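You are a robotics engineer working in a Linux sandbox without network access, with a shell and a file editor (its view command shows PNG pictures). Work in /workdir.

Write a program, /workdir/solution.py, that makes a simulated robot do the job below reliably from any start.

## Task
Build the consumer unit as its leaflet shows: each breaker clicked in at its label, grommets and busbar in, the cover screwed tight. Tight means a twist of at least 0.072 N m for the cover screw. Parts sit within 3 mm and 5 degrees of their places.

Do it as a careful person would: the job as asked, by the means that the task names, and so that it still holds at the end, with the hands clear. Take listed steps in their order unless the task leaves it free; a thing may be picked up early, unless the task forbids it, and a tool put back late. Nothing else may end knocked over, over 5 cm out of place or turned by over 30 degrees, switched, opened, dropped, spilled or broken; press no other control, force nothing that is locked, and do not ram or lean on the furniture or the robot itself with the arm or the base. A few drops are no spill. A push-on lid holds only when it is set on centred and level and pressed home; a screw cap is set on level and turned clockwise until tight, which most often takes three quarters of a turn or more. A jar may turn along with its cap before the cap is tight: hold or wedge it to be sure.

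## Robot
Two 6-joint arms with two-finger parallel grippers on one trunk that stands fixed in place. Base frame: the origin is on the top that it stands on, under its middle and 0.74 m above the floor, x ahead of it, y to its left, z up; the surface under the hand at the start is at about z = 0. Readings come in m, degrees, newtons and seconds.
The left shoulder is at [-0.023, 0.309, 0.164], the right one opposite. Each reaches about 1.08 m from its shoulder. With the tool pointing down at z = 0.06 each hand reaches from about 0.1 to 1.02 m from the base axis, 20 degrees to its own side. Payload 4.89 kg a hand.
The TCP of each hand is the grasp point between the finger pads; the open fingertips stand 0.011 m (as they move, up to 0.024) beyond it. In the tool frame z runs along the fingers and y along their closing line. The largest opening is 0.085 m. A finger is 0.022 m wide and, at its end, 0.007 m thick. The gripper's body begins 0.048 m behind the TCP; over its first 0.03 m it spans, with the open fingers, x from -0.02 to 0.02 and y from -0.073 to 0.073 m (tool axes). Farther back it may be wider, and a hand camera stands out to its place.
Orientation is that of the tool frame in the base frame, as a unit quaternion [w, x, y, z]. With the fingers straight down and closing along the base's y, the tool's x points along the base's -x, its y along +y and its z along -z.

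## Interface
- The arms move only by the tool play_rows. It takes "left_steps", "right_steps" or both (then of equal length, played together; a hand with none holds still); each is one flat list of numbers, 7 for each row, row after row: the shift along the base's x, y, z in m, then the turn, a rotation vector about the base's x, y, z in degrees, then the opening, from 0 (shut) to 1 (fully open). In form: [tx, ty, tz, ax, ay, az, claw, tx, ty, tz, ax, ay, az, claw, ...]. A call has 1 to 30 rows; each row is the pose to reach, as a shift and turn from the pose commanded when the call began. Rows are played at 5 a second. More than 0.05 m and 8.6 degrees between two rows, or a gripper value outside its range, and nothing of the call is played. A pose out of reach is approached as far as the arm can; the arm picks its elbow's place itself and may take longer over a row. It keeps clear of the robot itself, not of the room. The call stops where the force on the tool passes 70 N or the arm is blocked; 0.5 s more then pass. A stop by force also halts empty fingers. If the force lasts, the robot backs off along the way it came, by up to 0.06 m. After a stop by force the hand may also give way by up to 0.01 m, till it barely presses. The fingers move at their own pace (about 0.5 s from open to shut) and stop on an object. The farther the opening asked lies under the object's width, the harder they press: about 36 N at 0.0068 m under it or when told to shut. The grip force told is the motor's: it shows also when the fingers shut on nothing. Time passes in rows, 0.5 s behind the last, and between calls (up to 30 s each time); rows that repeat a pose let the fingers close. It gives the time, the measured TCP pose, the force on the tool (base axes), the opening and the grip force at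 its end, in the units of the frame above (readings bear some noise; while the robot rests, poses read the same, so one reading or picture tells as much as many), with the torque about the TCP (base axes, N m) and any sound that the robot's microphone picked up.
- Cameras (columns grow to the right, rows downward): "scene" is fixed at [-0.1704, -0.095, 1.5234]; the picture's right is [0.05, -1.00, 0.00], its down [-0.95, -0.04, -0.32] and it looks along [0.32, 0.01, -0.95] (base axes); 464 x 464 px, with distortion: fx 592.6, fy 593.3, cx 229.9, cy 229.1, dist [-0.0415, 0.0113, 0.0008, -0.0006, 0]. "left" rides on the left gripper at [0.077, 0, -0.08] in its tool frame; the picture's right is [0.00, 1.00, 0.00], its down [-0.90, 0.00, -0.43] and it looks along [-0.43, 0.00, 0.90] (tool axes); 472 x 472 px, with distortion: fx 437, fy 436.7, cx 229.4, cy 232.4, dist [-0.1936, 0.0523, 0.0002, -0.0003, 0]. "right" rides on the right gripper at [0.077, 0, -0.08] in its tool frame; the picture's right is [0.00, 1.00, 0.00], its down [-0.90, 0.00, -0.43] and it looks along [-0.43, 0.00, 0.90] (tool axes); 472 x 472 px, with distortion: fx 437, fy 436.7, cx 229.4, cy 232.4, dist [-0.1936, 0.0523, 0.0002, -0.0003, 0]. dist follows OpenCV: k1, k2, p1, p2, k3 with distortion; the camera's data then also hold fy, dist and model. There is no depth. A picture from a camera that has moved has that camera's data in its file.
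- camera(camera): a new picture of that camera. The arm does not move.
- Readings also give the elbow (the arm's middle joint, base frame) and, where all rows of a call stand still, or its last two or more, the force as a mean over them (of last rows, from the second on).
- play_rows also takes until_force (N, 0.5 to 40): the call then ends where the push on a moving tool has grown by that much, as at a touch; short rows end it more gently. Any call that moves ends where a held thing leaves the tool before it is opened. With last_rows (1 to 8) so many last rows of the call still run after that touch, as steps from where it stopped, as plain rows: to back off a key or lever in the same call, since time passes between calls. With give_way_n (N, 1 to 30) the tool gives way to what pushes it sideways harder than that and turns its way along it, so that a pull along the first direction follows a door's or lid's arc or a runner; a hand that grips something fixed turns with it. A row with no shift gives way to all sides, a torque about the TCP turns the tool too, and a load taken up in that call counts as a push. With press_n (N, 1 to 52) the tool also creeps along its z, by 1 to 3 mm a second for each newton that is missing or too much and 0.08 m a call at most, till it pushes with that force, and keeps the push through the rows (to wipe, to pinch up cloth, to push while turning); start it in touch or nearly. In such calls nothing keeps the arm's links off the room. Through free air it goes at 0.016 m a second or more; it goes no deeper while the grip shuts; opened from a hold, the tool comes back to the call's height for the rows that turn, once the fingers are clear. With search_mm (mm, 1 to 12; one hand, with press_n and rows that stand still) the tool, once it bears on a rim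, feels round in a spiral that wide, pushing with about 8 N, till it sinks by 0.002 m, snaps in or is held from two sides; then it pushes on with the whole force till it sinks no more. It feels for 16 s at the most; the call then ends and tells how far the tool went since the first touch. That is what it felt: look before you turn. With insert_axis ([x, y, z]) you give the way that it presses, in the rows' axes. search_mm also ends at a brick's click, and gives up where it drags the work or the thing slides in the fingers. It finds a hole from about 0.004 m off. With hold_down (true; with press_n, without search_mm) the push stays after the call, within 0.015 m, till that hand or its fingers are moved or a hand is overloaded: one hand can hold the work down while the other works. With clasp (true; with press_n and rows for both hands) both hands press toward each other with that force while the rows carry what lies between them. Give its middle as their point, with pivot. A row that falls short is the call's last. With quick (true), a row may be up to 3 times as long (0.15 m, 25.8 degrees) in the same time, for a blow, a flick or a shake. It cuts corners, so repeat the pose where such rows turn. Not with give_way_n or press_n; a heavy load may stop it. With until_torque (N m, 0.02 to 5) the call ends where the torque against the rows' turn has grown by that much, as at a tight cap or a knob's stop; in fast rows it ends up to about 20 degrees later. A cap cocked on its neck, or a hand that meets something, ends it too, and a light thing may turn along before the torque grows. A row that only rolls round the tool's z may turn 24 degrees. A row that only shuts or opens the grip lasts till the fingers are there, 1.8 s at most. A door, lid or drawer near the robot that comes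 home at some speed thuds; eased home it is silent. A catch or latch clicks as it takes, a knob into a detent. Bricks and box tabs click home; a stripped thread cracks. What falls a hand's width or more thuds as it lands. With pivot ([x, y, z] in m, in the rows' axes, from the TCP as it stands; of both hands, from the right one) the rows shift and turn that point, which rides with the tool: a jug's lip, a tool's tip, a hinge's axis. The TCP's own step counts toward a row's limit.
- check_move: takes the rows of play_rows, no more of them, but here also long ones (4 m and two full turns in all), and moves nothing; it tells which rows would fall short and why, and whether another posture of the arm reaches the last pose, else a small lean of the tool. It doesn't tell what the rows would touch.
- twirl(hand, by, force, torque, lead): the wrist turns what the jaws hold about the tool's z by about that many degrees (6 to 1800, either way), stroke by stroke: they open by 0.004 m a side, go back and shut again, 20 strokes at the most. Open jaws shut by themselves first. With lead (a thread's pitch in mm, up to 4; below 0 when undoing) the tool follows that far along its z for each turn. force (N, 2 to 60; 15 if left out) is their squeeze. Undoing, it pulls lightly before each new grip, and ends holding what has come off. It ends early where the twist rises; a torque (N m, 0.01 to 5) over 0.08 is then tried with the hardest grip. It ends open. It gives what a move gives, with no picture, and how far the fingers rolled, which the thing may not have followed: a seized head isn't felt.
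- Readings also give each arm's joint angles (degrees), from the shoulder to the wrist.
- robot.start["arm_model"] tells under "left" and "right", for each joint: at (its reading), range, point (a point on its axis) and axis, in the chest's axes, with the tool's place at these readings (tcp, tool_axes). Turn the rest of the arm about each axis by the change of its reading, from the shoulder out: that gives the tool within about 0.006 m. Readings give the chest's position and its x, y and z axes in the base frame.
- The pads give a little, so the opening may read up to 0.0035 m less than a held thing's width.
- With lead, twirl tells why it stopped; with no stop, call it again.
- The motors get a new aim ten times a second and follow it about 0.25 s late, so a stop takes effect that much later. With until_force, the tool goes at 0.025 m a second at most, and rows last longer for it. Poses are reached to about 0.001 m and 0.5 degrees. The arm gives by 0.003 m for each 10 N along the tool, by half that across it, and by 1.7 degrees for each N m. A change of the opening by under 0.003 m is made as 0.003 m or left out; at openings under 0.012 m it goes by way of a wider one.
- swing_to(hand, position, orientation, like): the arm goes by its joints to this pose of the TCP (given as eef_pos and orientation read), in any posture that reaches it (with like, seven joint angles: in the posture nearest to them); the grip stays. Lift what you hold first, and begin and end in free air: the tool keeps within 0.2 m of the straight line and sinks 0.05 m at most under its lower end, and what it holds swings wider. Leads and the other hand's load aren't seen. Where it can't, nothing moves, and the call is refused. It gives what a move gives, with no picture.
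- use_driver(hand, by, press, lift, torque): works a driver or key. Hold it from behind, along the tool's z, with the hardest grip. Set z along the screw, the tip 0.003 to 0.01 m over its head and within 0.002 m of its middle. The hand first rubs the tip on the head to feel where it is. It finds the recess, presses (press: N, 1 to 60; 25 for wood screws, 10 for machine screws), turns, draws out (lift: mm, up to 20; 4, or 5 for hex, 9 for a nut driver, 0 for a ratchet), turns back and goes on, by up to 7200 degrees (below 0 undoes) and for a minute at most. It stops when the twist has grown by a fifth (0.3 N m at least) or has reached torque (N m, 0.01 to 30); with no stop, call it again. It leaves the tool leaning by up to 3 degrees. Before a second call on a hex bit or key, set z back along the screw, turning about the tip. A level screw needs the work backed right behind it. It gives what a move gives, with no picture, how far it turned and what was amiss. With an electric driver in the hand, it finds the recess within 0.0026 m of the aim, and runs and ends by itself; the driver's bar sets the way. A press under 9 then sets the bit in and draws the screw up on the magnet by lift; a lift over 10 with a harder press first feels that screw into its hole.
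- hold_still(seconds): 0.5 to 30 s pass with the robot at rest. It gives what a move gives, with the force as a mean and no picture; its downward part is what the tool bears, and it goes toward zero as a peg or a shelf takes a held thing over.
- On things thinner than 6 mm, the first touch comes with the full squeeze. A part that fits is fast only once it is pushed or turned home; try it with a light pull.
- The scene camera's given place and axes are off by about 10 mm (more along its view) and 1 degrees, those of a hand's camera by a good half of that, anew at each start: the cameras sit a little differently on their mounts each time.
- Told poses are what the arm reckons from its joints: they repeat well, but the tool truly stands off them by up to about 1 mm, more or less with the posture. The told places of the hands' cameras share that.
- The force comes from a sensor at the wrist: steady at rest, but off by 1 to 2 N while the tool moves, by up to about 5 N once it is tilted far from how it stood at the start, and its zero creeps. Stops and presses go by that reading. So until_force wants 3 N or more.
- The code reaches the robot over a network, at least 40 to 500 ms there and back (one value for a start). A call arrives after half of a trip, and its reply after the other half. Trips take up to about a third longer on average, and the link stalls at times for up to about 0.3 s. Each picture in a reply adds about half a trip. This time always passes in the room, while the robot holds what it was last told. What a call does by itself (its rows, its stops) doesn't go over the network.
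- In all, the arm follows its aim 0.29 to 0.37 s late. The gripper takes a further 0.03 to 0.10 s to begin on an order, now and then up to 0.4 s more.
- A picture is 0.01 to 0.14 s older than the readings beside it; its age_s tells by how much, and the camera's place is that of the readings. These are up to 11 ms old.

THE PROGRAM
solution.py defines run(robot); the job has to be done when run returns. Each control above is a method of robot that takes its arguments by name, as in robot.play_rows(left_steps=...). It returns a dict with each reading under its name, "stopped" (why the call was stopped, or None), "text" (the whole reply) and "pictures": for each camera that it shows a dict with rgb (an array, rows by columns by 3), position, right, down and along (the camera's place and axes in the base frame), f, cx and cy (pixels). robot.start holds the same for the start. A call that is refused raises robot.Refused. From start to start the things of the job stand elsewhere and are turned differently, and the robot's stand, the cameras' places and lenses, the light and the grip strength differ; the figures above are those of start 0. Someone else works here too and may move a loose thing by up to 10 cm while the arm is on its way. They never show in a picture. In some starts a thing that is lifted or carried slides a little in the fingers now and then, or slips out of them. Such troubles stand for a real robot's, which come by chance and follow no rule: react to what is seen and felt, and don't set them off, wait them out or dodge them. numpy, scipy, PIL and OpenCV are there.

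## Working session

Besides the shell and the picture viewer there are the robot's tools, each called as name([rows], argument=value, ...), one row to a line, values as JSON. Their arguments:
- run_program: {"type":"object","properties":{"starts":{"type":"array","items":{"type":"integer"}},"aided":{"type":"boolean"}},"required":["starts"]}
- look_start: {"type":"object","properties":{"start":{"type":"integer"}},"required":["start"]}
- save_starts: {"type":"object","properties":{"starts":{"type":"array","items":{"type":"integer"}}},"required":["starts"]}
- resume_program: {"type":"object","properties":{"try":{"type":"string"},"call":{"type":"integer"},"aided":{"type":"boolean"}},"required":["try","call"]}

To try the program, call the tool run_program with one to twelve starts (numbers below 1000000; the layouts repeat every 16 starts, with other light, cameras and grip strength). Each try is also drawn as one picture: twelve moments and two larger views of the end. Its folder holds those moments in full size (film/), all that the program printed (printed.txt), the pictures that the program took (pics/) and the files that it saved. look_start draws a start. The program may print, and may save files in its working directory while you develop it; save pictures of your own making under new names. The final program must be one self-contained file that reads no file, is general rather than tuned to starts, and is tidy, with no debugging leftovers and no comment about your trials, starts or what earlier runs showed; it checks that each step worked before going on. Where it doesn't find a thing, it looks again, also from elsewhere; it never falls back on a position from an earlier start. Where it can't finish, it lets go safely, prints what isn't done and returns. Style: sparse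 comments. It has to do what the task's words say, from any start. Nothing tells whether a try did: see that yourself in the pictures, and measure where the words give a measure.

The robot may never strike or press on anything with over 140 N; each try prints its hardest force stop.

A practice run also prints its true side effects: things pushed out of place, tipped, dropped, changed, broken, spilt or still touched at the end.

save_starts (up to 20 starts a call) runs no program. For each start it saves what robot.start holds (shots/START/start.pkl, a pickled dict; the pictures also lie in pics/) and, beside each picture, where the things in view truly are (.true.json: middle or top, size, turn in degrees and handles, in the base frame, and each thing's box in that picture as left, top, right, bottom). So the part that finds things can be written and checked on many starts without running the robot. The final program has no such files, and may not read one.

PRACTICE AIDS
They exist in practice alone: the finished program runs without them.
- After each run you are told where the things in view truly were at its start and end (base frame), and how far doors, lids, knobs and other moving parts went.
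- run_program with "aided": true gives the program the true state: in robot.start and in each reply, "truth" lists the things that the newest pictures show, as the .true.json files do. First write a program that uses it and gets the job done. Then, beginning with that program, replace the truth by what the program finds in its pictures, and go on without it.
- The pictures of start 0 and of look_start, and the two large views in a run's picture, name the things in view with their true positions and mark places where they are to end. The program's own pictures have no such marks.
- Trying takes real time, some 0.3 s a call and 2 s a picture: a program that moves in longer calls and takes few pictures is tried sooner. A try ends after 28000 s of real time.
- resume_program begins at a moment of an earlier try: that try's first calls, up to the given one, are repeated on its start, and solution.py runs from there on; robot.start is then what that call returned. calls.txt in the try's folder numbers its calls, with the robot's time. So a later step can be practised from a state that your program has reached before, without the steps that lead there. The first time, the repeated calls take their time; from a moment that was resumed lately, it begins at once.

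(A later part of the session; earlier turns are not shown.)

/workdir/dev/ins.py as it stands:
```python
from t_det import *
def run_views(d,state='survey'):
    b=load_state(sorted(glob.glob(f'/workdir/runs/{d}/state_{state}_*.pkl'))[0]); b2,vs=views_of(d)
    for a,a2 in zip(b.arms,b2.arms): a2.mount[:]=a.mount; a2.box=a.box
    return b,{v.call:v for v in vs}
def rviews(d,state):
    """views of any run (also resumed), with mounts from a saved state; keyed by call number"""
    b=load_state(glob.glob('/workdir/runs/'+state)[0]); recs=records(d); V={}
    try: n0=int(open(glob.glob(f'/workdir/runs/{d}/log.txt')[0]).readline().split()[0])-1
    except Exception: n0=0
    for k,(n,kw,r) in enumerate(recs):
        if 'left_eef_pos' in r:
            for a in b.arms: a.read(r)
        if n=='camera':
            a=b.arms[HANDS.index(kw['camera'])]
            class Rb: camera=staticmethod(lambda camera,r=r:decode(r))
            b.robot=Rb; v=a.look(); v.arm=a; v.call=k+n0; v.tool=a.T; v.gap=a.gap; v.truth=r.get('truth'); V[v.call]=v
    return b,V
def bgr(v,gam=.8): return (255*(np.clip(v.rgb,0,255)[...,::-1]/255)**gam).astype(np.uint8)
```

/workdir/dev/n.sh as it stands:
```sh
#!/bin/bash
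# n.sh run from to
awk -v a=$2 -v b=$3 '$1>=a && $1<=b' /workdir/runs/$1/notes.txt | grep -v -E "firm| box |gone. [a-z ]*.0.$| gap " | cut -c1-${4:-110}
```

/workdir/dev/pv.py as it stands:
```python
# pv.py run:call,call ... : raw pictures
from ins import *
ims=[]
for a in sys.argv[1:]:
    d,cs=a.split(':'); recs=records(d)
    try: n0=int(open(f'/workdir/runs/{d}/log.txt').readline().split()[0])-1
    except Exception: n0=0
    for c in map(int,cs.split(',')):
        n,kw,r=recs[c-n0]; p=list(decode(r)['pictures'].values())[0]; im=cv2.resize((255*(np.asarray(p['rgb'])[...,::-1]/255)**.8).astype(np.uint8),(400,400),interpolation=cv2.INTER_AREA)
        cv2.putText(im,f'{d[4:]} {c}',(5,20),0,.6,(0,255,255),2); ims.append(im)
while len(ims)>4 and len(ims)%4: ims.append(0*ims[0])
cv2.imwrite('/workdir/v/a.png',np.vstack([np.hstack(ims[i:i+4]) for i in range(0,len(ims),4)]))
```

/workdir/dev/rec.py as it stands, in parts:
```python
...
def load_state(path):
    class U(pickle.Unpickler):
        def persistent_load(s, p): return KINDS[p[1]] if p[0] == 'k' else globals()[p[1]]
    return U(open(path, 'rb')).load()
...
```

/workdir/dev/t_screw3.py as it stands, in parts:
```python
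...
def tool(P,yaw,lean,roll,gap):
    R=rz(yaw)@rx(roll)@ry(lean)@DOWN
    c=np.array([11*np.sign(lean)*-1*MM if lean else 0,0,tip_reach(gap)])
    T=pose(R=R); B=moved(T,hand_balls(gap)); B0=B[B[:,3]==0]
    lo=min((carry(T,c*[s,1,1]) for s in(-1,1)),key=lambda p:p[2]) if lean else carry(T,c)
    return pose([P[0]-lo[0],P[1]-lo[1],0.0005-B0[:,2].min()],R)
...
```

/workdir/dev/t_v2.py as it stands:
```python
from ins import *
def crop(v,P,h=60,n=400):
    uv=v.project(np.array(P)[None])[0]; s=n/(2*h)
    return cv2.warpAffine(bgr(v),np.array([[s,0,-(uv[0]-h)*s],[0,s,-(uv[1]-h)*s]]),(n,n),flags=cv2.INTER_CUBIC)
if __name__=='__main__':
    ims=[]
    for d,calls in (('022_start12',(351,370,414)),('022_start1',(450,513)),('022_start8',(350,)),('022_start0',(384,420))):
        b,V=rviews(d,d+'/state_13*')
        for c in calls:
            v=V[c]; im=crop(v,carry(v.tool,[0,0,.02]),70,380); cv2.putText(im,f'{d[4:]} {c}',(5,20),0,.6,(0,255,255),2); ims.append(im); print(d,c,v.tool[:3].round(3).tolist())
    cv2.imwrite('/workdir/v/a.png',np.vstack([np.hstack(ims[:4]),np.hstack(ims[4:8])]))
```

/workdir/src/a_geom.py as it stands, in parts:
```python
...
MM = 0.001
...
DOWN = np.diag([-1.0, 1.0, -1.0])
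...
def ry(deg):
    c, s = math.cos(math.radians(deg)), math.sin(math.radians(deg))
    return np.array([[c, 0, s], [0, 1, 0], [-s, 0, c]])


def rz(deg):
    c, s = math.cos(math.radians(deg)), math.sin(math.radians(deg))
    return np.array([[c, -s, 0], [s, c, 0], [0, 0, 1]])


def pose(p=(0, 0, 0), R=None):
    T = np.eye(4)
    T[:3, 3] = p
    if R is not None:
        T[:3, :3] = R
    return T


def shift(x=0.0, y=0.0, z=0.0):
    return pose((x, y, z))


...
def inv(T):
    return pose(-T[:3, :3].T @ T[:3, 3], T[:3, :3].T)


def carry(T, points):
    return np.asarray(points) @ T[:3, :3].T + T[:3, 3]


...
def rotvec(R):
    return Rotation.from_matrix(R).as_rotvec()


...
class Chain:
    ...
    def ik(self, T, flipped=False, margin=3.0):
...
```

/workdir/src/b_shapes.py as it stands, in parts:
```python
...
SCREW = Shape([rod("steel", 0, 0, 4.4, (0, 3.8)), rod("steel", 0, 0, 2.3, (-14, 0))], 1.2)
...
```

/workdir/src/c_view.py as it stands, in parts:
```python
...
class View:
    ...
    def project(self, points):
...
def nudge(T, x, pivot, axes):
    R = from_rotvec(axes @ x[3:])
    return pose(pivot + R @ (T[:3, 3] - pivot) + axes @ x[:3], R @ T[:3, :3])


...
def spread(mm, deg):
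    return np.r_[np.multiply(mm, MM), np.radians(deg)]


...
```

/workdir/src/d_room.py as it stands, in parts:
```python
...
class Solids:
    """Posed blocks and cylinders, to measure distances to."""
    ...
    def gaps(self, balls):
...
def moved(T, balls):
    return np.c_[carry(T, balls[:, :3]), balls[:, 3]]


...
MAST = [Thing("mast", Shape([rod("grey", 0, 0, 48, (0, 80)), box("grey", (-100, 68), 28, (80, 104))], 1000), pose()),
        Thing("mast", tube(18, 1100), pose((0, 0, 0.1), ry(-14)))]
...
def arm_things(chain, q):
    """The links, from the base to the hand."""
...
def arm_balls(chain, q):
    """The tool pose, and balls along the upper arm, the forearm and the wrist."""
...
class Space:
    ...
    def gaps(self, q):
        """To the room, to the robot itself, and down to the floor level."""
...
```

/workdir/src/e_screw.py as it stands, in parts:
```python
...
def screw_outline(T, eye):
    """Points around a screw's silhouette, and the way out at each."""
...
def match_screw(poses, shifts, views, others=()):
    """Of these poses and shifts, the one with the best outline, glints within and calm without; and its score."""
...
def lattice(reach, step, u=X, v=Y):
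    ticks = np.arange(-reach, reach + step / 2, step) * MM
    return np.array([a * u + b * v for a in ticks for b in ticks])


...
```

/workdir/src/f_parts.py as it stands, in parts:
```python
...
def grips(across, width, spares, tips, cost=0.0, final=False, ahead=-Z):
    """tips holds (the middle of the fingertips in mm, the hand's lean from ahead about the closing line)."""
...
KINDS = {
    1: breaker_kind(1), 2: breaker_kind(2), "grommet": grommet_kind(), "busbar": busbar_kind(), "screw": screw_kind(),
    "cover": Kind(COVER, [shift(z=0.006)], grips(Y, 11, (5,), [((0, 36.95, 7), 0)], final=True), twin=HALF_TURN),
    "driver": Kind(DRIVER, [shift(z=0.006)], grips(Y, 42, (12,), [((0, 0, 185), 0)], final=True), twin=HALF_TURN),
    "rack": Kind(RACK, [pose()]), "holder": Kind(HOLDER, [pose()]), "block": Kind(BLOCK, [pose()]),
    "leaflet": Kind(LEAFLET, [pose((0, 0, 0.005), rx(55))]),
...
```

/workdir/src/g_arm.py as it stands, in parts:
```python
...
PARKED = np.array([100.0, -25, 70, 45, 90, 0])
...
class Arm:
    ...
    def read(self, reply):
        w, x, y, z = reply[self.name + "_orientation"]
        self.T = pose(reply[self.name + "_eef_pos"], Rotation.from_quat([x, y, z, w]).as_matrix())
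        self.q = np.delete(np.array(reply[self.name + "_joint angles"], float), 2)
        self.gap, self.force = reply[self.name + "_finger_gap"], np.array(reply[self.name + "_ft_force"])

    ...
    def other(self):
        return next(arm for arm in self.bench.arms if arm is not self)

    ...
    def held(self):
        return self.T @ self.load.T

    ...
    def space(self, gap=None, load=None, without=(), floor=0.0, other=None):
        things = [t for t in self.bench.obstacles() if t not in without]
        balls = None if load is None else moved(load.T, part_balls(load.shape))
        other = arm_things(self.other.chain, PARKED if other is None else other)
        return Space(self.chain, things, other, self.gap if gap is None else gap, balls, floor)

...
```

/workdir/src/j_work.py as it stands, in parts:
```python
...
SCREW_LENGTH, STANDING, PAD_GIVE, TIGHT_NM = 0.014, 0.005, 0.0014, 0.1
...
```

View /workdir/runs/023_start5/film.png

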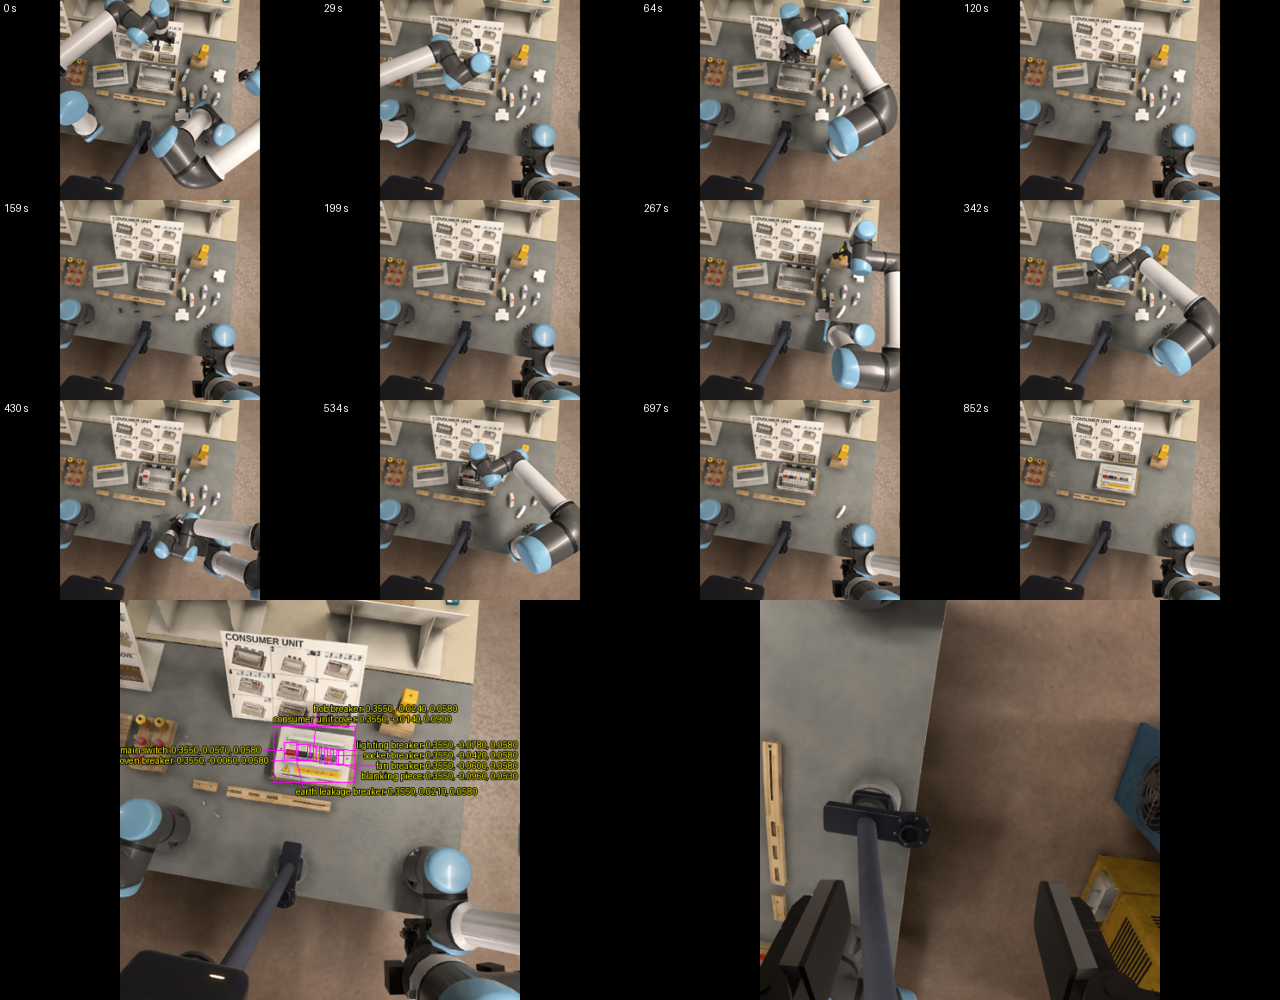

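```bash
cd /workdir/dev; grep camera ../runs/023_start2/log.txt | awk '$1>=205 && $1<=260 {printf "%s ", $1}'; python3 pv.py 023_start2:213,215,217,256 023_start10:357,383,471,470 2>&1 | tail -1; dev=1; ./n.sh 023_start10 340 580 | grep -v "down"
```

```text
205 208 213 215 217 219 221 223 225 227 229 231 233 235 239 241 243 245 247 249 251 253 256 259 IndexError: list index out of range
340 locate screw 0.8 [-7.0, -6.6, 0.0] 174.0
341 plan screw left False 0.61 0.64
344 locate screw 0.83 [8.3, 5.4, 0.0] 171.5
345 plan screw left False 1.99 0.64
347 locate screw 0.83 [-0.6, 1.0, 0.0] 0.0
350 locate screw 0.86 [0.03, -0.24, 0.0] 0.5
358 TROUBLE the fingers missed the screw
370 speck [0.07, 0.32, 0.0] 0.81
370 search 3 [] [0.06, 0.32, 0.0] [-0.98, 0.0, 0.18]
370 plan screw left False 2.09 0.64
373 locate screw 0.82 [0.55, 0.26, 0.0] 6.0
376 locate screw 0.89 [0.62, -1.18, 0.0] 5.0
384 TROUBLE the fingers missed the screw
397 speck [0.16, 0.33, 0.0] 0.82
397 search 3 [] [0.16, 0.33, 0.0] [-0.98, 0.0, 0.18]
397 plan screw left False -0.13 0.87
401 locate screw 0.84 [1.13, 1.22, 0.0] 8.0
404 locate screw 0.86 [-1.13, -2.42, 0.0] 8.0
416 set [-0.07, 0.46, 0.24]
418 plan screw left True 0.99 1.0
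420 locate screw 0.88 [0.9, 3.8, 0.0] 1.0
423 locate screw 0.96 [-0.1, -5.0, 0.0] 1.5
434 in hand 0.71 [-0.2, -3.2, -0.0] [0.0, 0.0, 0.0]
436 in hand 0.73 [1.3, 3.4, 0.0] [0.0, -0.0, -0.0]
442 probe [-5.0, 0.0] [-4.4, 0.1, 1.0]
442 toward [-0.01, -0.98]
446 probe [0.0, 0.0] [0.1, -0.3, -3.3]
449 probe [0.0, 0.4] [-0.3, 0.9, -9.3]
452 seated 0.7 50 [-0.03, -2.0, 1.61] 0.0
452 == 15 screw 2 997 738
452 speck [0.05, 0.34, 0.0] 0
459 speck [0.21, 0.38, 0.0] 0.61
463 speck [0.16, 0.33, 0.0] 0.14
467 speck [0.21, 0.26, 0.0] 0.7
467 plan screw left False 2.3 0.97
471 locate screw 0.0 [-5.9, -4.7, 0.0] 20.5
471 TROUBLE the screw has moved
478 speck [0.05, 0.33, 0.0] 0
482 speck [0.29, 0.42, 0.0] 0.35
486 speck [0.21, 0.26, 0.0] 0.53
486 search 3 ['screw'] [0.2, 0.26, 0.0] [-0.98, 0.0, 0.18]
492 speck [0.05, 0.33, 0.0] 0
496 speck [0.21, 0.38, 0.0] 0.43
500 speck [0.37, 0.43, 0.0] 0.3
500 search 6 ['screw'] [0.2, 0.26, 0.0] [-0.98, 0.0, 0.18]
531 speck [0.06, 0.34, 0.0] 0
537 speck [0.38, 0.46, 0.0] 0.4
541 speck [0.21, 0.37, 0.0] 0.45
541 search 14 ['screw'] [0.2, 0.26, 0.0] [-0.98, 0.0, 0.18]
567 speck [0.06, 0.34, 0.0] 0
573 speck [0.38, 0.46, 0.0] 0.39
577 speck [0.21, 0.37, 0.0] 0.51
577 search 26 ['screw'] [0.2, 0.26, 0.0] [-0.98, 0.0, 0.18]
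577 == FAILED screw 2 can't find the screw
```

```bash
cd /workdir/dev; ./n.sh 023_start10 325 340;  grep -E "^(35[5-8]|38[1-4]) " ../runs/023_start10/log.txt | cut -c1-140; python3 pv.py 023_start2:213,215,217,256 023_start10:350,376,423,434
```

```text
326 press [0.28, 0.18, -0.28] [0.0, -0.1, -1.6] 
329 seated 0.74 202.6 [0.35, 0.45, -0.12] 0.63
329 == 14 screw 1 704 590
334 speck [0.07, 0.32, 0.0] 0.86
334 plan screw left False 2.18 0.5
337 locate screw 0.78 [0.71, -0.74, 0.0] 2.0
340 locate screw 0.8 [-7.0, -6.6, 0.0] 174.0
355 775.2 play_rows left 5 {} [0.0794, 0.3079, 0.0261] [0.3, 0.5, 1.8] 0.0272 
356 777.0 play_rows left 7 {'until_force': 3} [0.0787, 0.3091, 0.0236] [-0.3, -0.1, 2.1] 0.0275 stopped in row 5 (left hand): the force on t
357 778.7 play_rows left 3 {} [0.0789, 0.3089, 0.024] [0.0, 0.1, 3.6] 0.0041 
358 780.3 play_rows left 3 {} [0.0789, 0.3089, 0.024] [-0.2, 0.3, 1.6] 0.0279 
381 833.2 play_rows left 5 {} [0.069, 0.3073, 0.0295] [0.0, -0.1, 1.3] 0.0272 
382 835.6 play_rows left 10 {'until_force': 3} [0.0703, 0.3082, 0.0236] [0.2, -0.3, 2.6] 0.0275 stopped in row 9 (left hand): the force on t
383 837.2 play_rows left 3 {} [0.0703, 0.3081, 0.0237] [-0.1, 0.2, 2.2] 0.0 
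384 838.7 play_rows left 3 {} [0.0703, 0.3081, 0.0237] [0.0, 0.3, 1.7] 0.0279 
```

View /workdir/v/a.png

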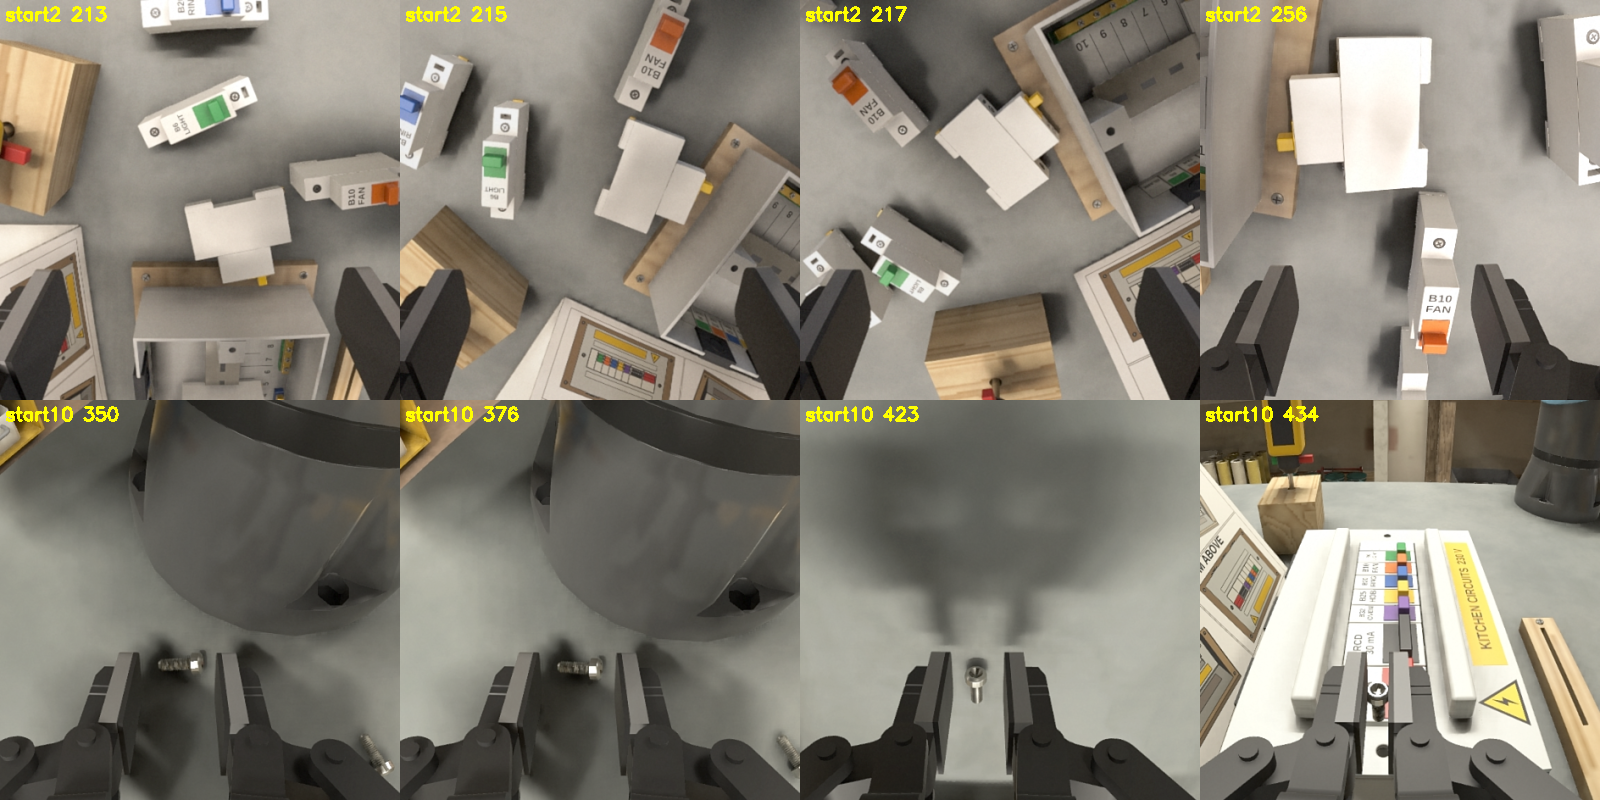

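```bash
cd /workdir/dev; cat > t_r4.py <<'EOF'
from ins import *
np.set_printoptions(suppress=True,precision=3,linewidth=170)
b=load_state(glob.glob('/workdir/runs/023_start10/state_13*')[0]); a=b.arms[1]; sp=a.space(.019)
for P in ((.07,.32),(.054,.337),(.17,.47),(.087,.272)):
  for lean in (0,10,20,30,40):
    best=[]
    for d in range(0,360,30):
      for yaw in range(0,360,30):
        R=rz(d)@ry(lean)@rz(yaw)@DOWN; T=pose(np.array([*P,.005])-.024*R[:,2],R); q=a.chain.ik(T,margin=5)
        if q is not None: best.append((sp.gaps(q)[1],d,yaw,q))
    best.sort(key=lambda x:-x[0]); print(P,lean,len(best),sum(x[0]>0 for x in best),best[:1])
def parts(q):
    T,upper,fore,wrist=arm_balls(a.chain,q); hand=moved(T,sp.hand)
    for n,B in (('hand',hand),('wrist',wrist),('fore',fore),('upper',upper)):
        print(n,[round(Solids([t]).gaps(B).min()*1000) for t in arm_things(a.other.chain,PARKED)+MAST])
R=rz(90)@ry(-20)@DOWN; parts(a.chain.ik(pose(np.array([.07,.32,.005])-.024*R[:,2],R)))
EOF
python3 t_r4.py | sed 's/np.float64//g'
```

```text
(0.07, 0.32) 0 144 0 [((-0.025786424412504817), 0, 60, array([ 78.796,  43.383,  77.615, 120.998,  90.   ,  18.796]))]
(0.07, 0.32) 10 140 0 [((-0.012598864399955811), 270, 210, array([ 78.041,  39.888,  87.891, 137.566,  87.938, -41.782]))]
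(0.07, 0.32) 20 138 1 [((7.723335329328646e-05), 270, 180, array([ 77.205,  38.226,  96.604, 154.371,  85.656, -12.046]))]
(0.07, 0.32) 30 135 8 [((0.008898042956156895), 270, 180, array([ 76.307,  38.561, 103.673, 171.524,  83.202, -11.915]))]
(0.07, 0.32) 40 125 12 [((0.00902475062186964), 300, 150, array([ 67.925,  40.447, 105.426, 173.155,  59.533, -14.513]))]
(0.054, 0.337) 0 132 0 [((-0.04144126946261979), 0, 120, array([ 80.26 ,  45.458,  73.72 , 119.178,  90.   , -39.74 ]))]
(0.054, 0.337) 10 138 0 [((-0.0296879886409664), 240, 180, array([ 81.563,  42.43 ,  82.942, 134.684,  93.659,  21.264]))]
(0.054, 0.337) 20 138 0 [((-0.013365426549380142), 270, 180, array([ 78.912,  39.934,  93.31 , 152.899,  86.228, -10.435]))]
(0.054, 0.337) 30 136 0 [((-0.005622115424244305), 270, 180, array([ 78.153,  40.096, 100.51 , 170.075,  84.108, -10.296]))]
(0.054, 0.337) 40 100 0 [((-0.00404509195699153), 300, 150, array([ 69.962,  41.878, 102.618, 172.818,  60.483, -12.433]))]
(0.17, 0.47) 0 144 0 [((-0.04109340965990572), 0, 0, array([74.362, 69.192, 27.25 , 96.441, 90.   , 74.362]))]
(0.17, 0.47) 10 96 0 [((-0.01726194418907894), 330, 0, array([ 71.425,  65.173,  36.45 , 103.624,  80.2  , 101.596]))]
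(0.17, 0.47) 20 82 5 [((0.004821249416047897), 330, 210, array([  68.493,   62.899,   43.096,  109.073,   70.229, -110.97 ]))]
(0.17, 0.47) 30 70 10 [((0.016077510138719532), 330, 210, array([  65.679,   61.953,   48.063,  113.286,   60.162, -113.449]))]
(0.17, 0.47) 40 70 12 [((0.02365668291226846), 330, 240, array([  63.092,   62.15 ,   51.666,  116.408,   50.07 , -145.966]))]
(0.087, 0.272) 0 144 72 [((0.016318626095989663), 90, 330, array([ 76.611,  37.884,  87.759, 125.643,  90.   ,  16.611]))]
(0.087, 0.272) 10 142 69 [((0.03023980985899797), 270, 150, array([ 75.643,  34.851,  97.218, 141.763,  87.532,  15.853]))]
(0.087, 0.272) 20 137 73 [((0.042964730350642404), 300, 180, array([ 70.728,  33.832, 102.846, 150.037,  74.978, -47.503]))]
(0.087, 0.272) 30 136 61 [((0.0462138983861217), 330, 120, array([ 65.14 ,  36.096,  98.911, 137.967,  60.133, -24.07 ]))]
(0.087, 0.272) 40 136 52 [((0.04994866062952916), 330, 150, array([ 61.648,  37.494, 101.283, 140.16 ,  50.02 , -57.849]))]
hand [9, 76, 126, 425, 407, 582, 602, 368, 143, 174]
wrist [55, 93, 141, 365, 352, 464, 484, 250, 89, 66]
fore [221, 276, 323, 491, 471, 478, 485, 314, 129, 137]
upper [491, 518, 536, 451, 608, 452, 399, 277, 262, 48]
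```

```bash
cd /workdir; grep -hE "in hand|probe|toward|seated|drive|home" <(for s in 4 9 10; do sed -n '/== 14/,$p' runs/023_start$s/notes.txt; done) | cut -c1-90; cd dev; cat > t_v3.py <<'EOF'
from ins import *
from t_v2 import crop
import re
G=KINDS['screw'].grips[0]; nom=shift(z=-PAD_GIVE)@inv(G.T); ims=[]
def over(v,T,P,h=50,n=320,col=(0,255,0)):
    im=crop(v,P,h,n); uv0=v.project(np.array(P)[None])[0]
    for p in v.project(screw_outline(T,v.T[:3,3])[0]): cv2.circle(im,tuple(int(x) for x in (p-uv0+h)*n/2/h),1,col,-1)
    return im
def calls(d,what):
    t=open(f'/workdir/runs/{d}/notes.txt').read().split('== 14')[1].split('== 16')[0]
    return [int(x) for x in re.findall(r'^(\d+) '+what,t,re.M)]
if __name__=='__main__':
  for d in ('023_start10','023_start4','023_start9'):
    b,V=rviews(d,d+'/state_13*')
    for c in calls(d,'in hand'):
        v=V[c]; held=v.tool@nom; axes=v.tool[:3,:3]
        poses=[nudge(held,spread((0,0,0),(0,0,yaw)),held[:3,3],axes) for yaw in range(-10,11,2)]
        T,sc=match_screw(poses,lattice(4,.2,*axes.T[:2]),[v])
        print(d,c,'fit',(axes.T@(T-held)[:3,3]/MM).round(1),round(sc,2),np.degrees(rotvec((inv(held)@T)[:3,:3])).round())
        ims.append(over(v,T,carry(held,SCREW.centre)))
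  while len(ims)%5: ims.append(0*ims[0])
  cv2.imwrite('/workdir/v/a.png',np.vstack([np.hstack(ims[i:i+5]) for i in range(0,len(ims),5)]))
EOF
python3 t_v3.py
```

```text
371 in hand 0.74 [-0.19, 0.88, 0.0] [0.0, 0.0, 0.0]
373 in hand 0.76 [-0.36, -1.36, -0.0] [-0.0, -0.0, -0.0]
379 probe [5.0, -0.0] [4.8, -0.0, -1.7]
379 toward [0.0, 0.98]
384 probe [0.0, 0.0] [-0.9, 0.2, -7.5]
387 seated 0.57 50 [-0.01, -1.6, 0.01] 0.0
404 gone? driver [0]
442 in hand 0.65 [4.1, 2.1, 0.0] [0.0, -0.0, -0.0]
464 in hand 0.7 [-0.4, 3.6, 0.0] [-0.0, -0.0, -0.0]
466 in hand 0.69 [-1.0, -3.3, 0.0] [-0.0, -0.0, -0.0]
470 probe [-5.0, 0.0] [-4.6, -0.4, -2.3]
470 toward [-0.0, -0.98]
476 probe [0.0, 0.0] [-0.6, -0.4, -9.4]
479 seated 0.62 50 [-0.0, -0.4, -0.8] 0.0
479 plan driver right True 0.33 1.0
484 locate driver 0.62 [0.77, 0.51, -0.12] 0.4
487 locate driver 0.63 [-0.13, -0.82, -1.11] 0.11
491 in hand 0.57 [1.7, -0.1, 5.6] [0.23, 0.56, -0.22]
493 drive the twist has grown click [-2.4, -0.5, -15.4]
497 in hand 0.55 [-1.78, 0.51, 0.28] [-0.11, -0.62, -0.07]
499 drive the twist has grown click [-3.2, -2.0, -15.7]
503 in hand 0.58 [0.36, -0.26, 0.59] [0.08, 0.0, -0.0]
504 home [1.0, 0.4, 53.4]
507 home [2.12, -0.93, 0.1]
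461 in hand 0.68 [-1.93, 2.64, 0.0] [0.0, -0.0, -0.0]
463 in hand 0.63 [1.53, -1.68, 0.0] [0.0, -0.0, -0.0]
469 probe [4.8, 1.3] [5.3, 0.8, -0.7]
469 toward [-0.26, 0.95]
473 probe [0.0, 0.0] [1.0, 0.7, -8.6]
476 seated 0.54 50 [0.0, -0.8, 0.8] 0.0
510 in hand 0.79 [0.01, -1.88, -0.0] [-0.0, -0.0, 0.0]
512 in hand 0.73 [0.28, -0.44, 0.0] [0.0, 0.0, -0.0]
516 probe [-5.0, 0.0] [-4.8, 0.1, -0.9]
516 toward [0.0, -0.98]
519 probe [0.0, 0.0] [-0.1, -0.2, -3.0]
523 probe [0.2, 0.4] [0.04, 0.3, -2.6]
529 probe [0.6, -0.2] [1.44, -0.2, 0.0]
535 probe [-0.8, 0.2] [-0.46, 0.5, 0.2]
538 probe [-0.2, -1.0] [-0.26, -0.8, 0.1]
544 probe [0.6, 1.0] [1.3, 1.1, -8.8]
547 seated 0.64 50 [0.0, -0.8, -0.01] 0.0
547 plan driver right True 0.35 1.0
552 locate driver 0.58 [-2.27, -0.95, 0.08] 0.23
555 locate driver 0.59 [0.31, -0.36, -1.81] 0.19
560 in hand 0.57 [-0.1, -1.25, 0.25] [0.16, -0.08, -0.46]
562 drive the twist has grown click [-2.3, 1.3, -16.5]
566 in hand 0.58 [-0.62, -0.57, 0.39] [0.07, -0.1, -0.06]
568 drive the twist has grown click [-4.2, 1.0, -16.5]
572 in hand 0.6 [0.3, 0.08, 0.07] [0.03, 0.02, -0.25]
573 home [0.59, 1.15, -1.33]
366 gone? driver [0]
391 gone? driver [0]
434 in hand 0.71 [-0.2, -3.2, -0.0] [0.0, 0.0, 0.0]
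436 in hand 0.73 [1.3, 3.4, 0.0] [0.0, -0.0, -0.0]
442 probe [-5.0, 0.0] [-4.4, 0.1, 1.0]
442 toward [-0.01, -0.98]
446 probe [0.0, 0.0] [0.1, -0.3, -3.3]
449 probe [0.0, 0.4] [-0.3, 0.9, -9.3]
452 seated 0.7 50 [-0.03, -2.0, 1.61] 0.0
478 gone? driver [0]
492 gone? driver [0]
023_start10 434 fit [-1.6 -1.4 -0. ] 0.72 [ 8. -0. -1.]
023_start10 436 fit [0.4 1.2 0. ] 0.7 [ 8.  0. -1.]
023_start4 371 fit [ 0.4  0.8 -0. ] 0.75 [0. 0. 0.]
023_start4 373 fit [ 0.   0.4 -0. ] 0.76 [-2.  0.  0.]
023_start4 442 fit [4.  0.2 0. ] 0.66 [-10.   0.   2.]
023_start4 464 fit [-1.4  2.  -0. ] 0.69 [-6.  0.  1.]
023_start4 466 fit [-3.8  1.6 -0. ] 0.7 [-6.  0.  1.]
023_start9 461 fit [-1.8  1.4 -0. ] 0.67 [-6.  0.  1.]
023_start9 463 fit [-0.4 -0.   0. ] 0.65 [-10.  -0.   2.]
023_start9 510 fit [ 0.2 -1.4 -0. ] 0.79 [ 2.  0. -0.]
023_start9 512 fit [ 1. -1.  0.] 0.81 [ 2.  0. -0.]
```

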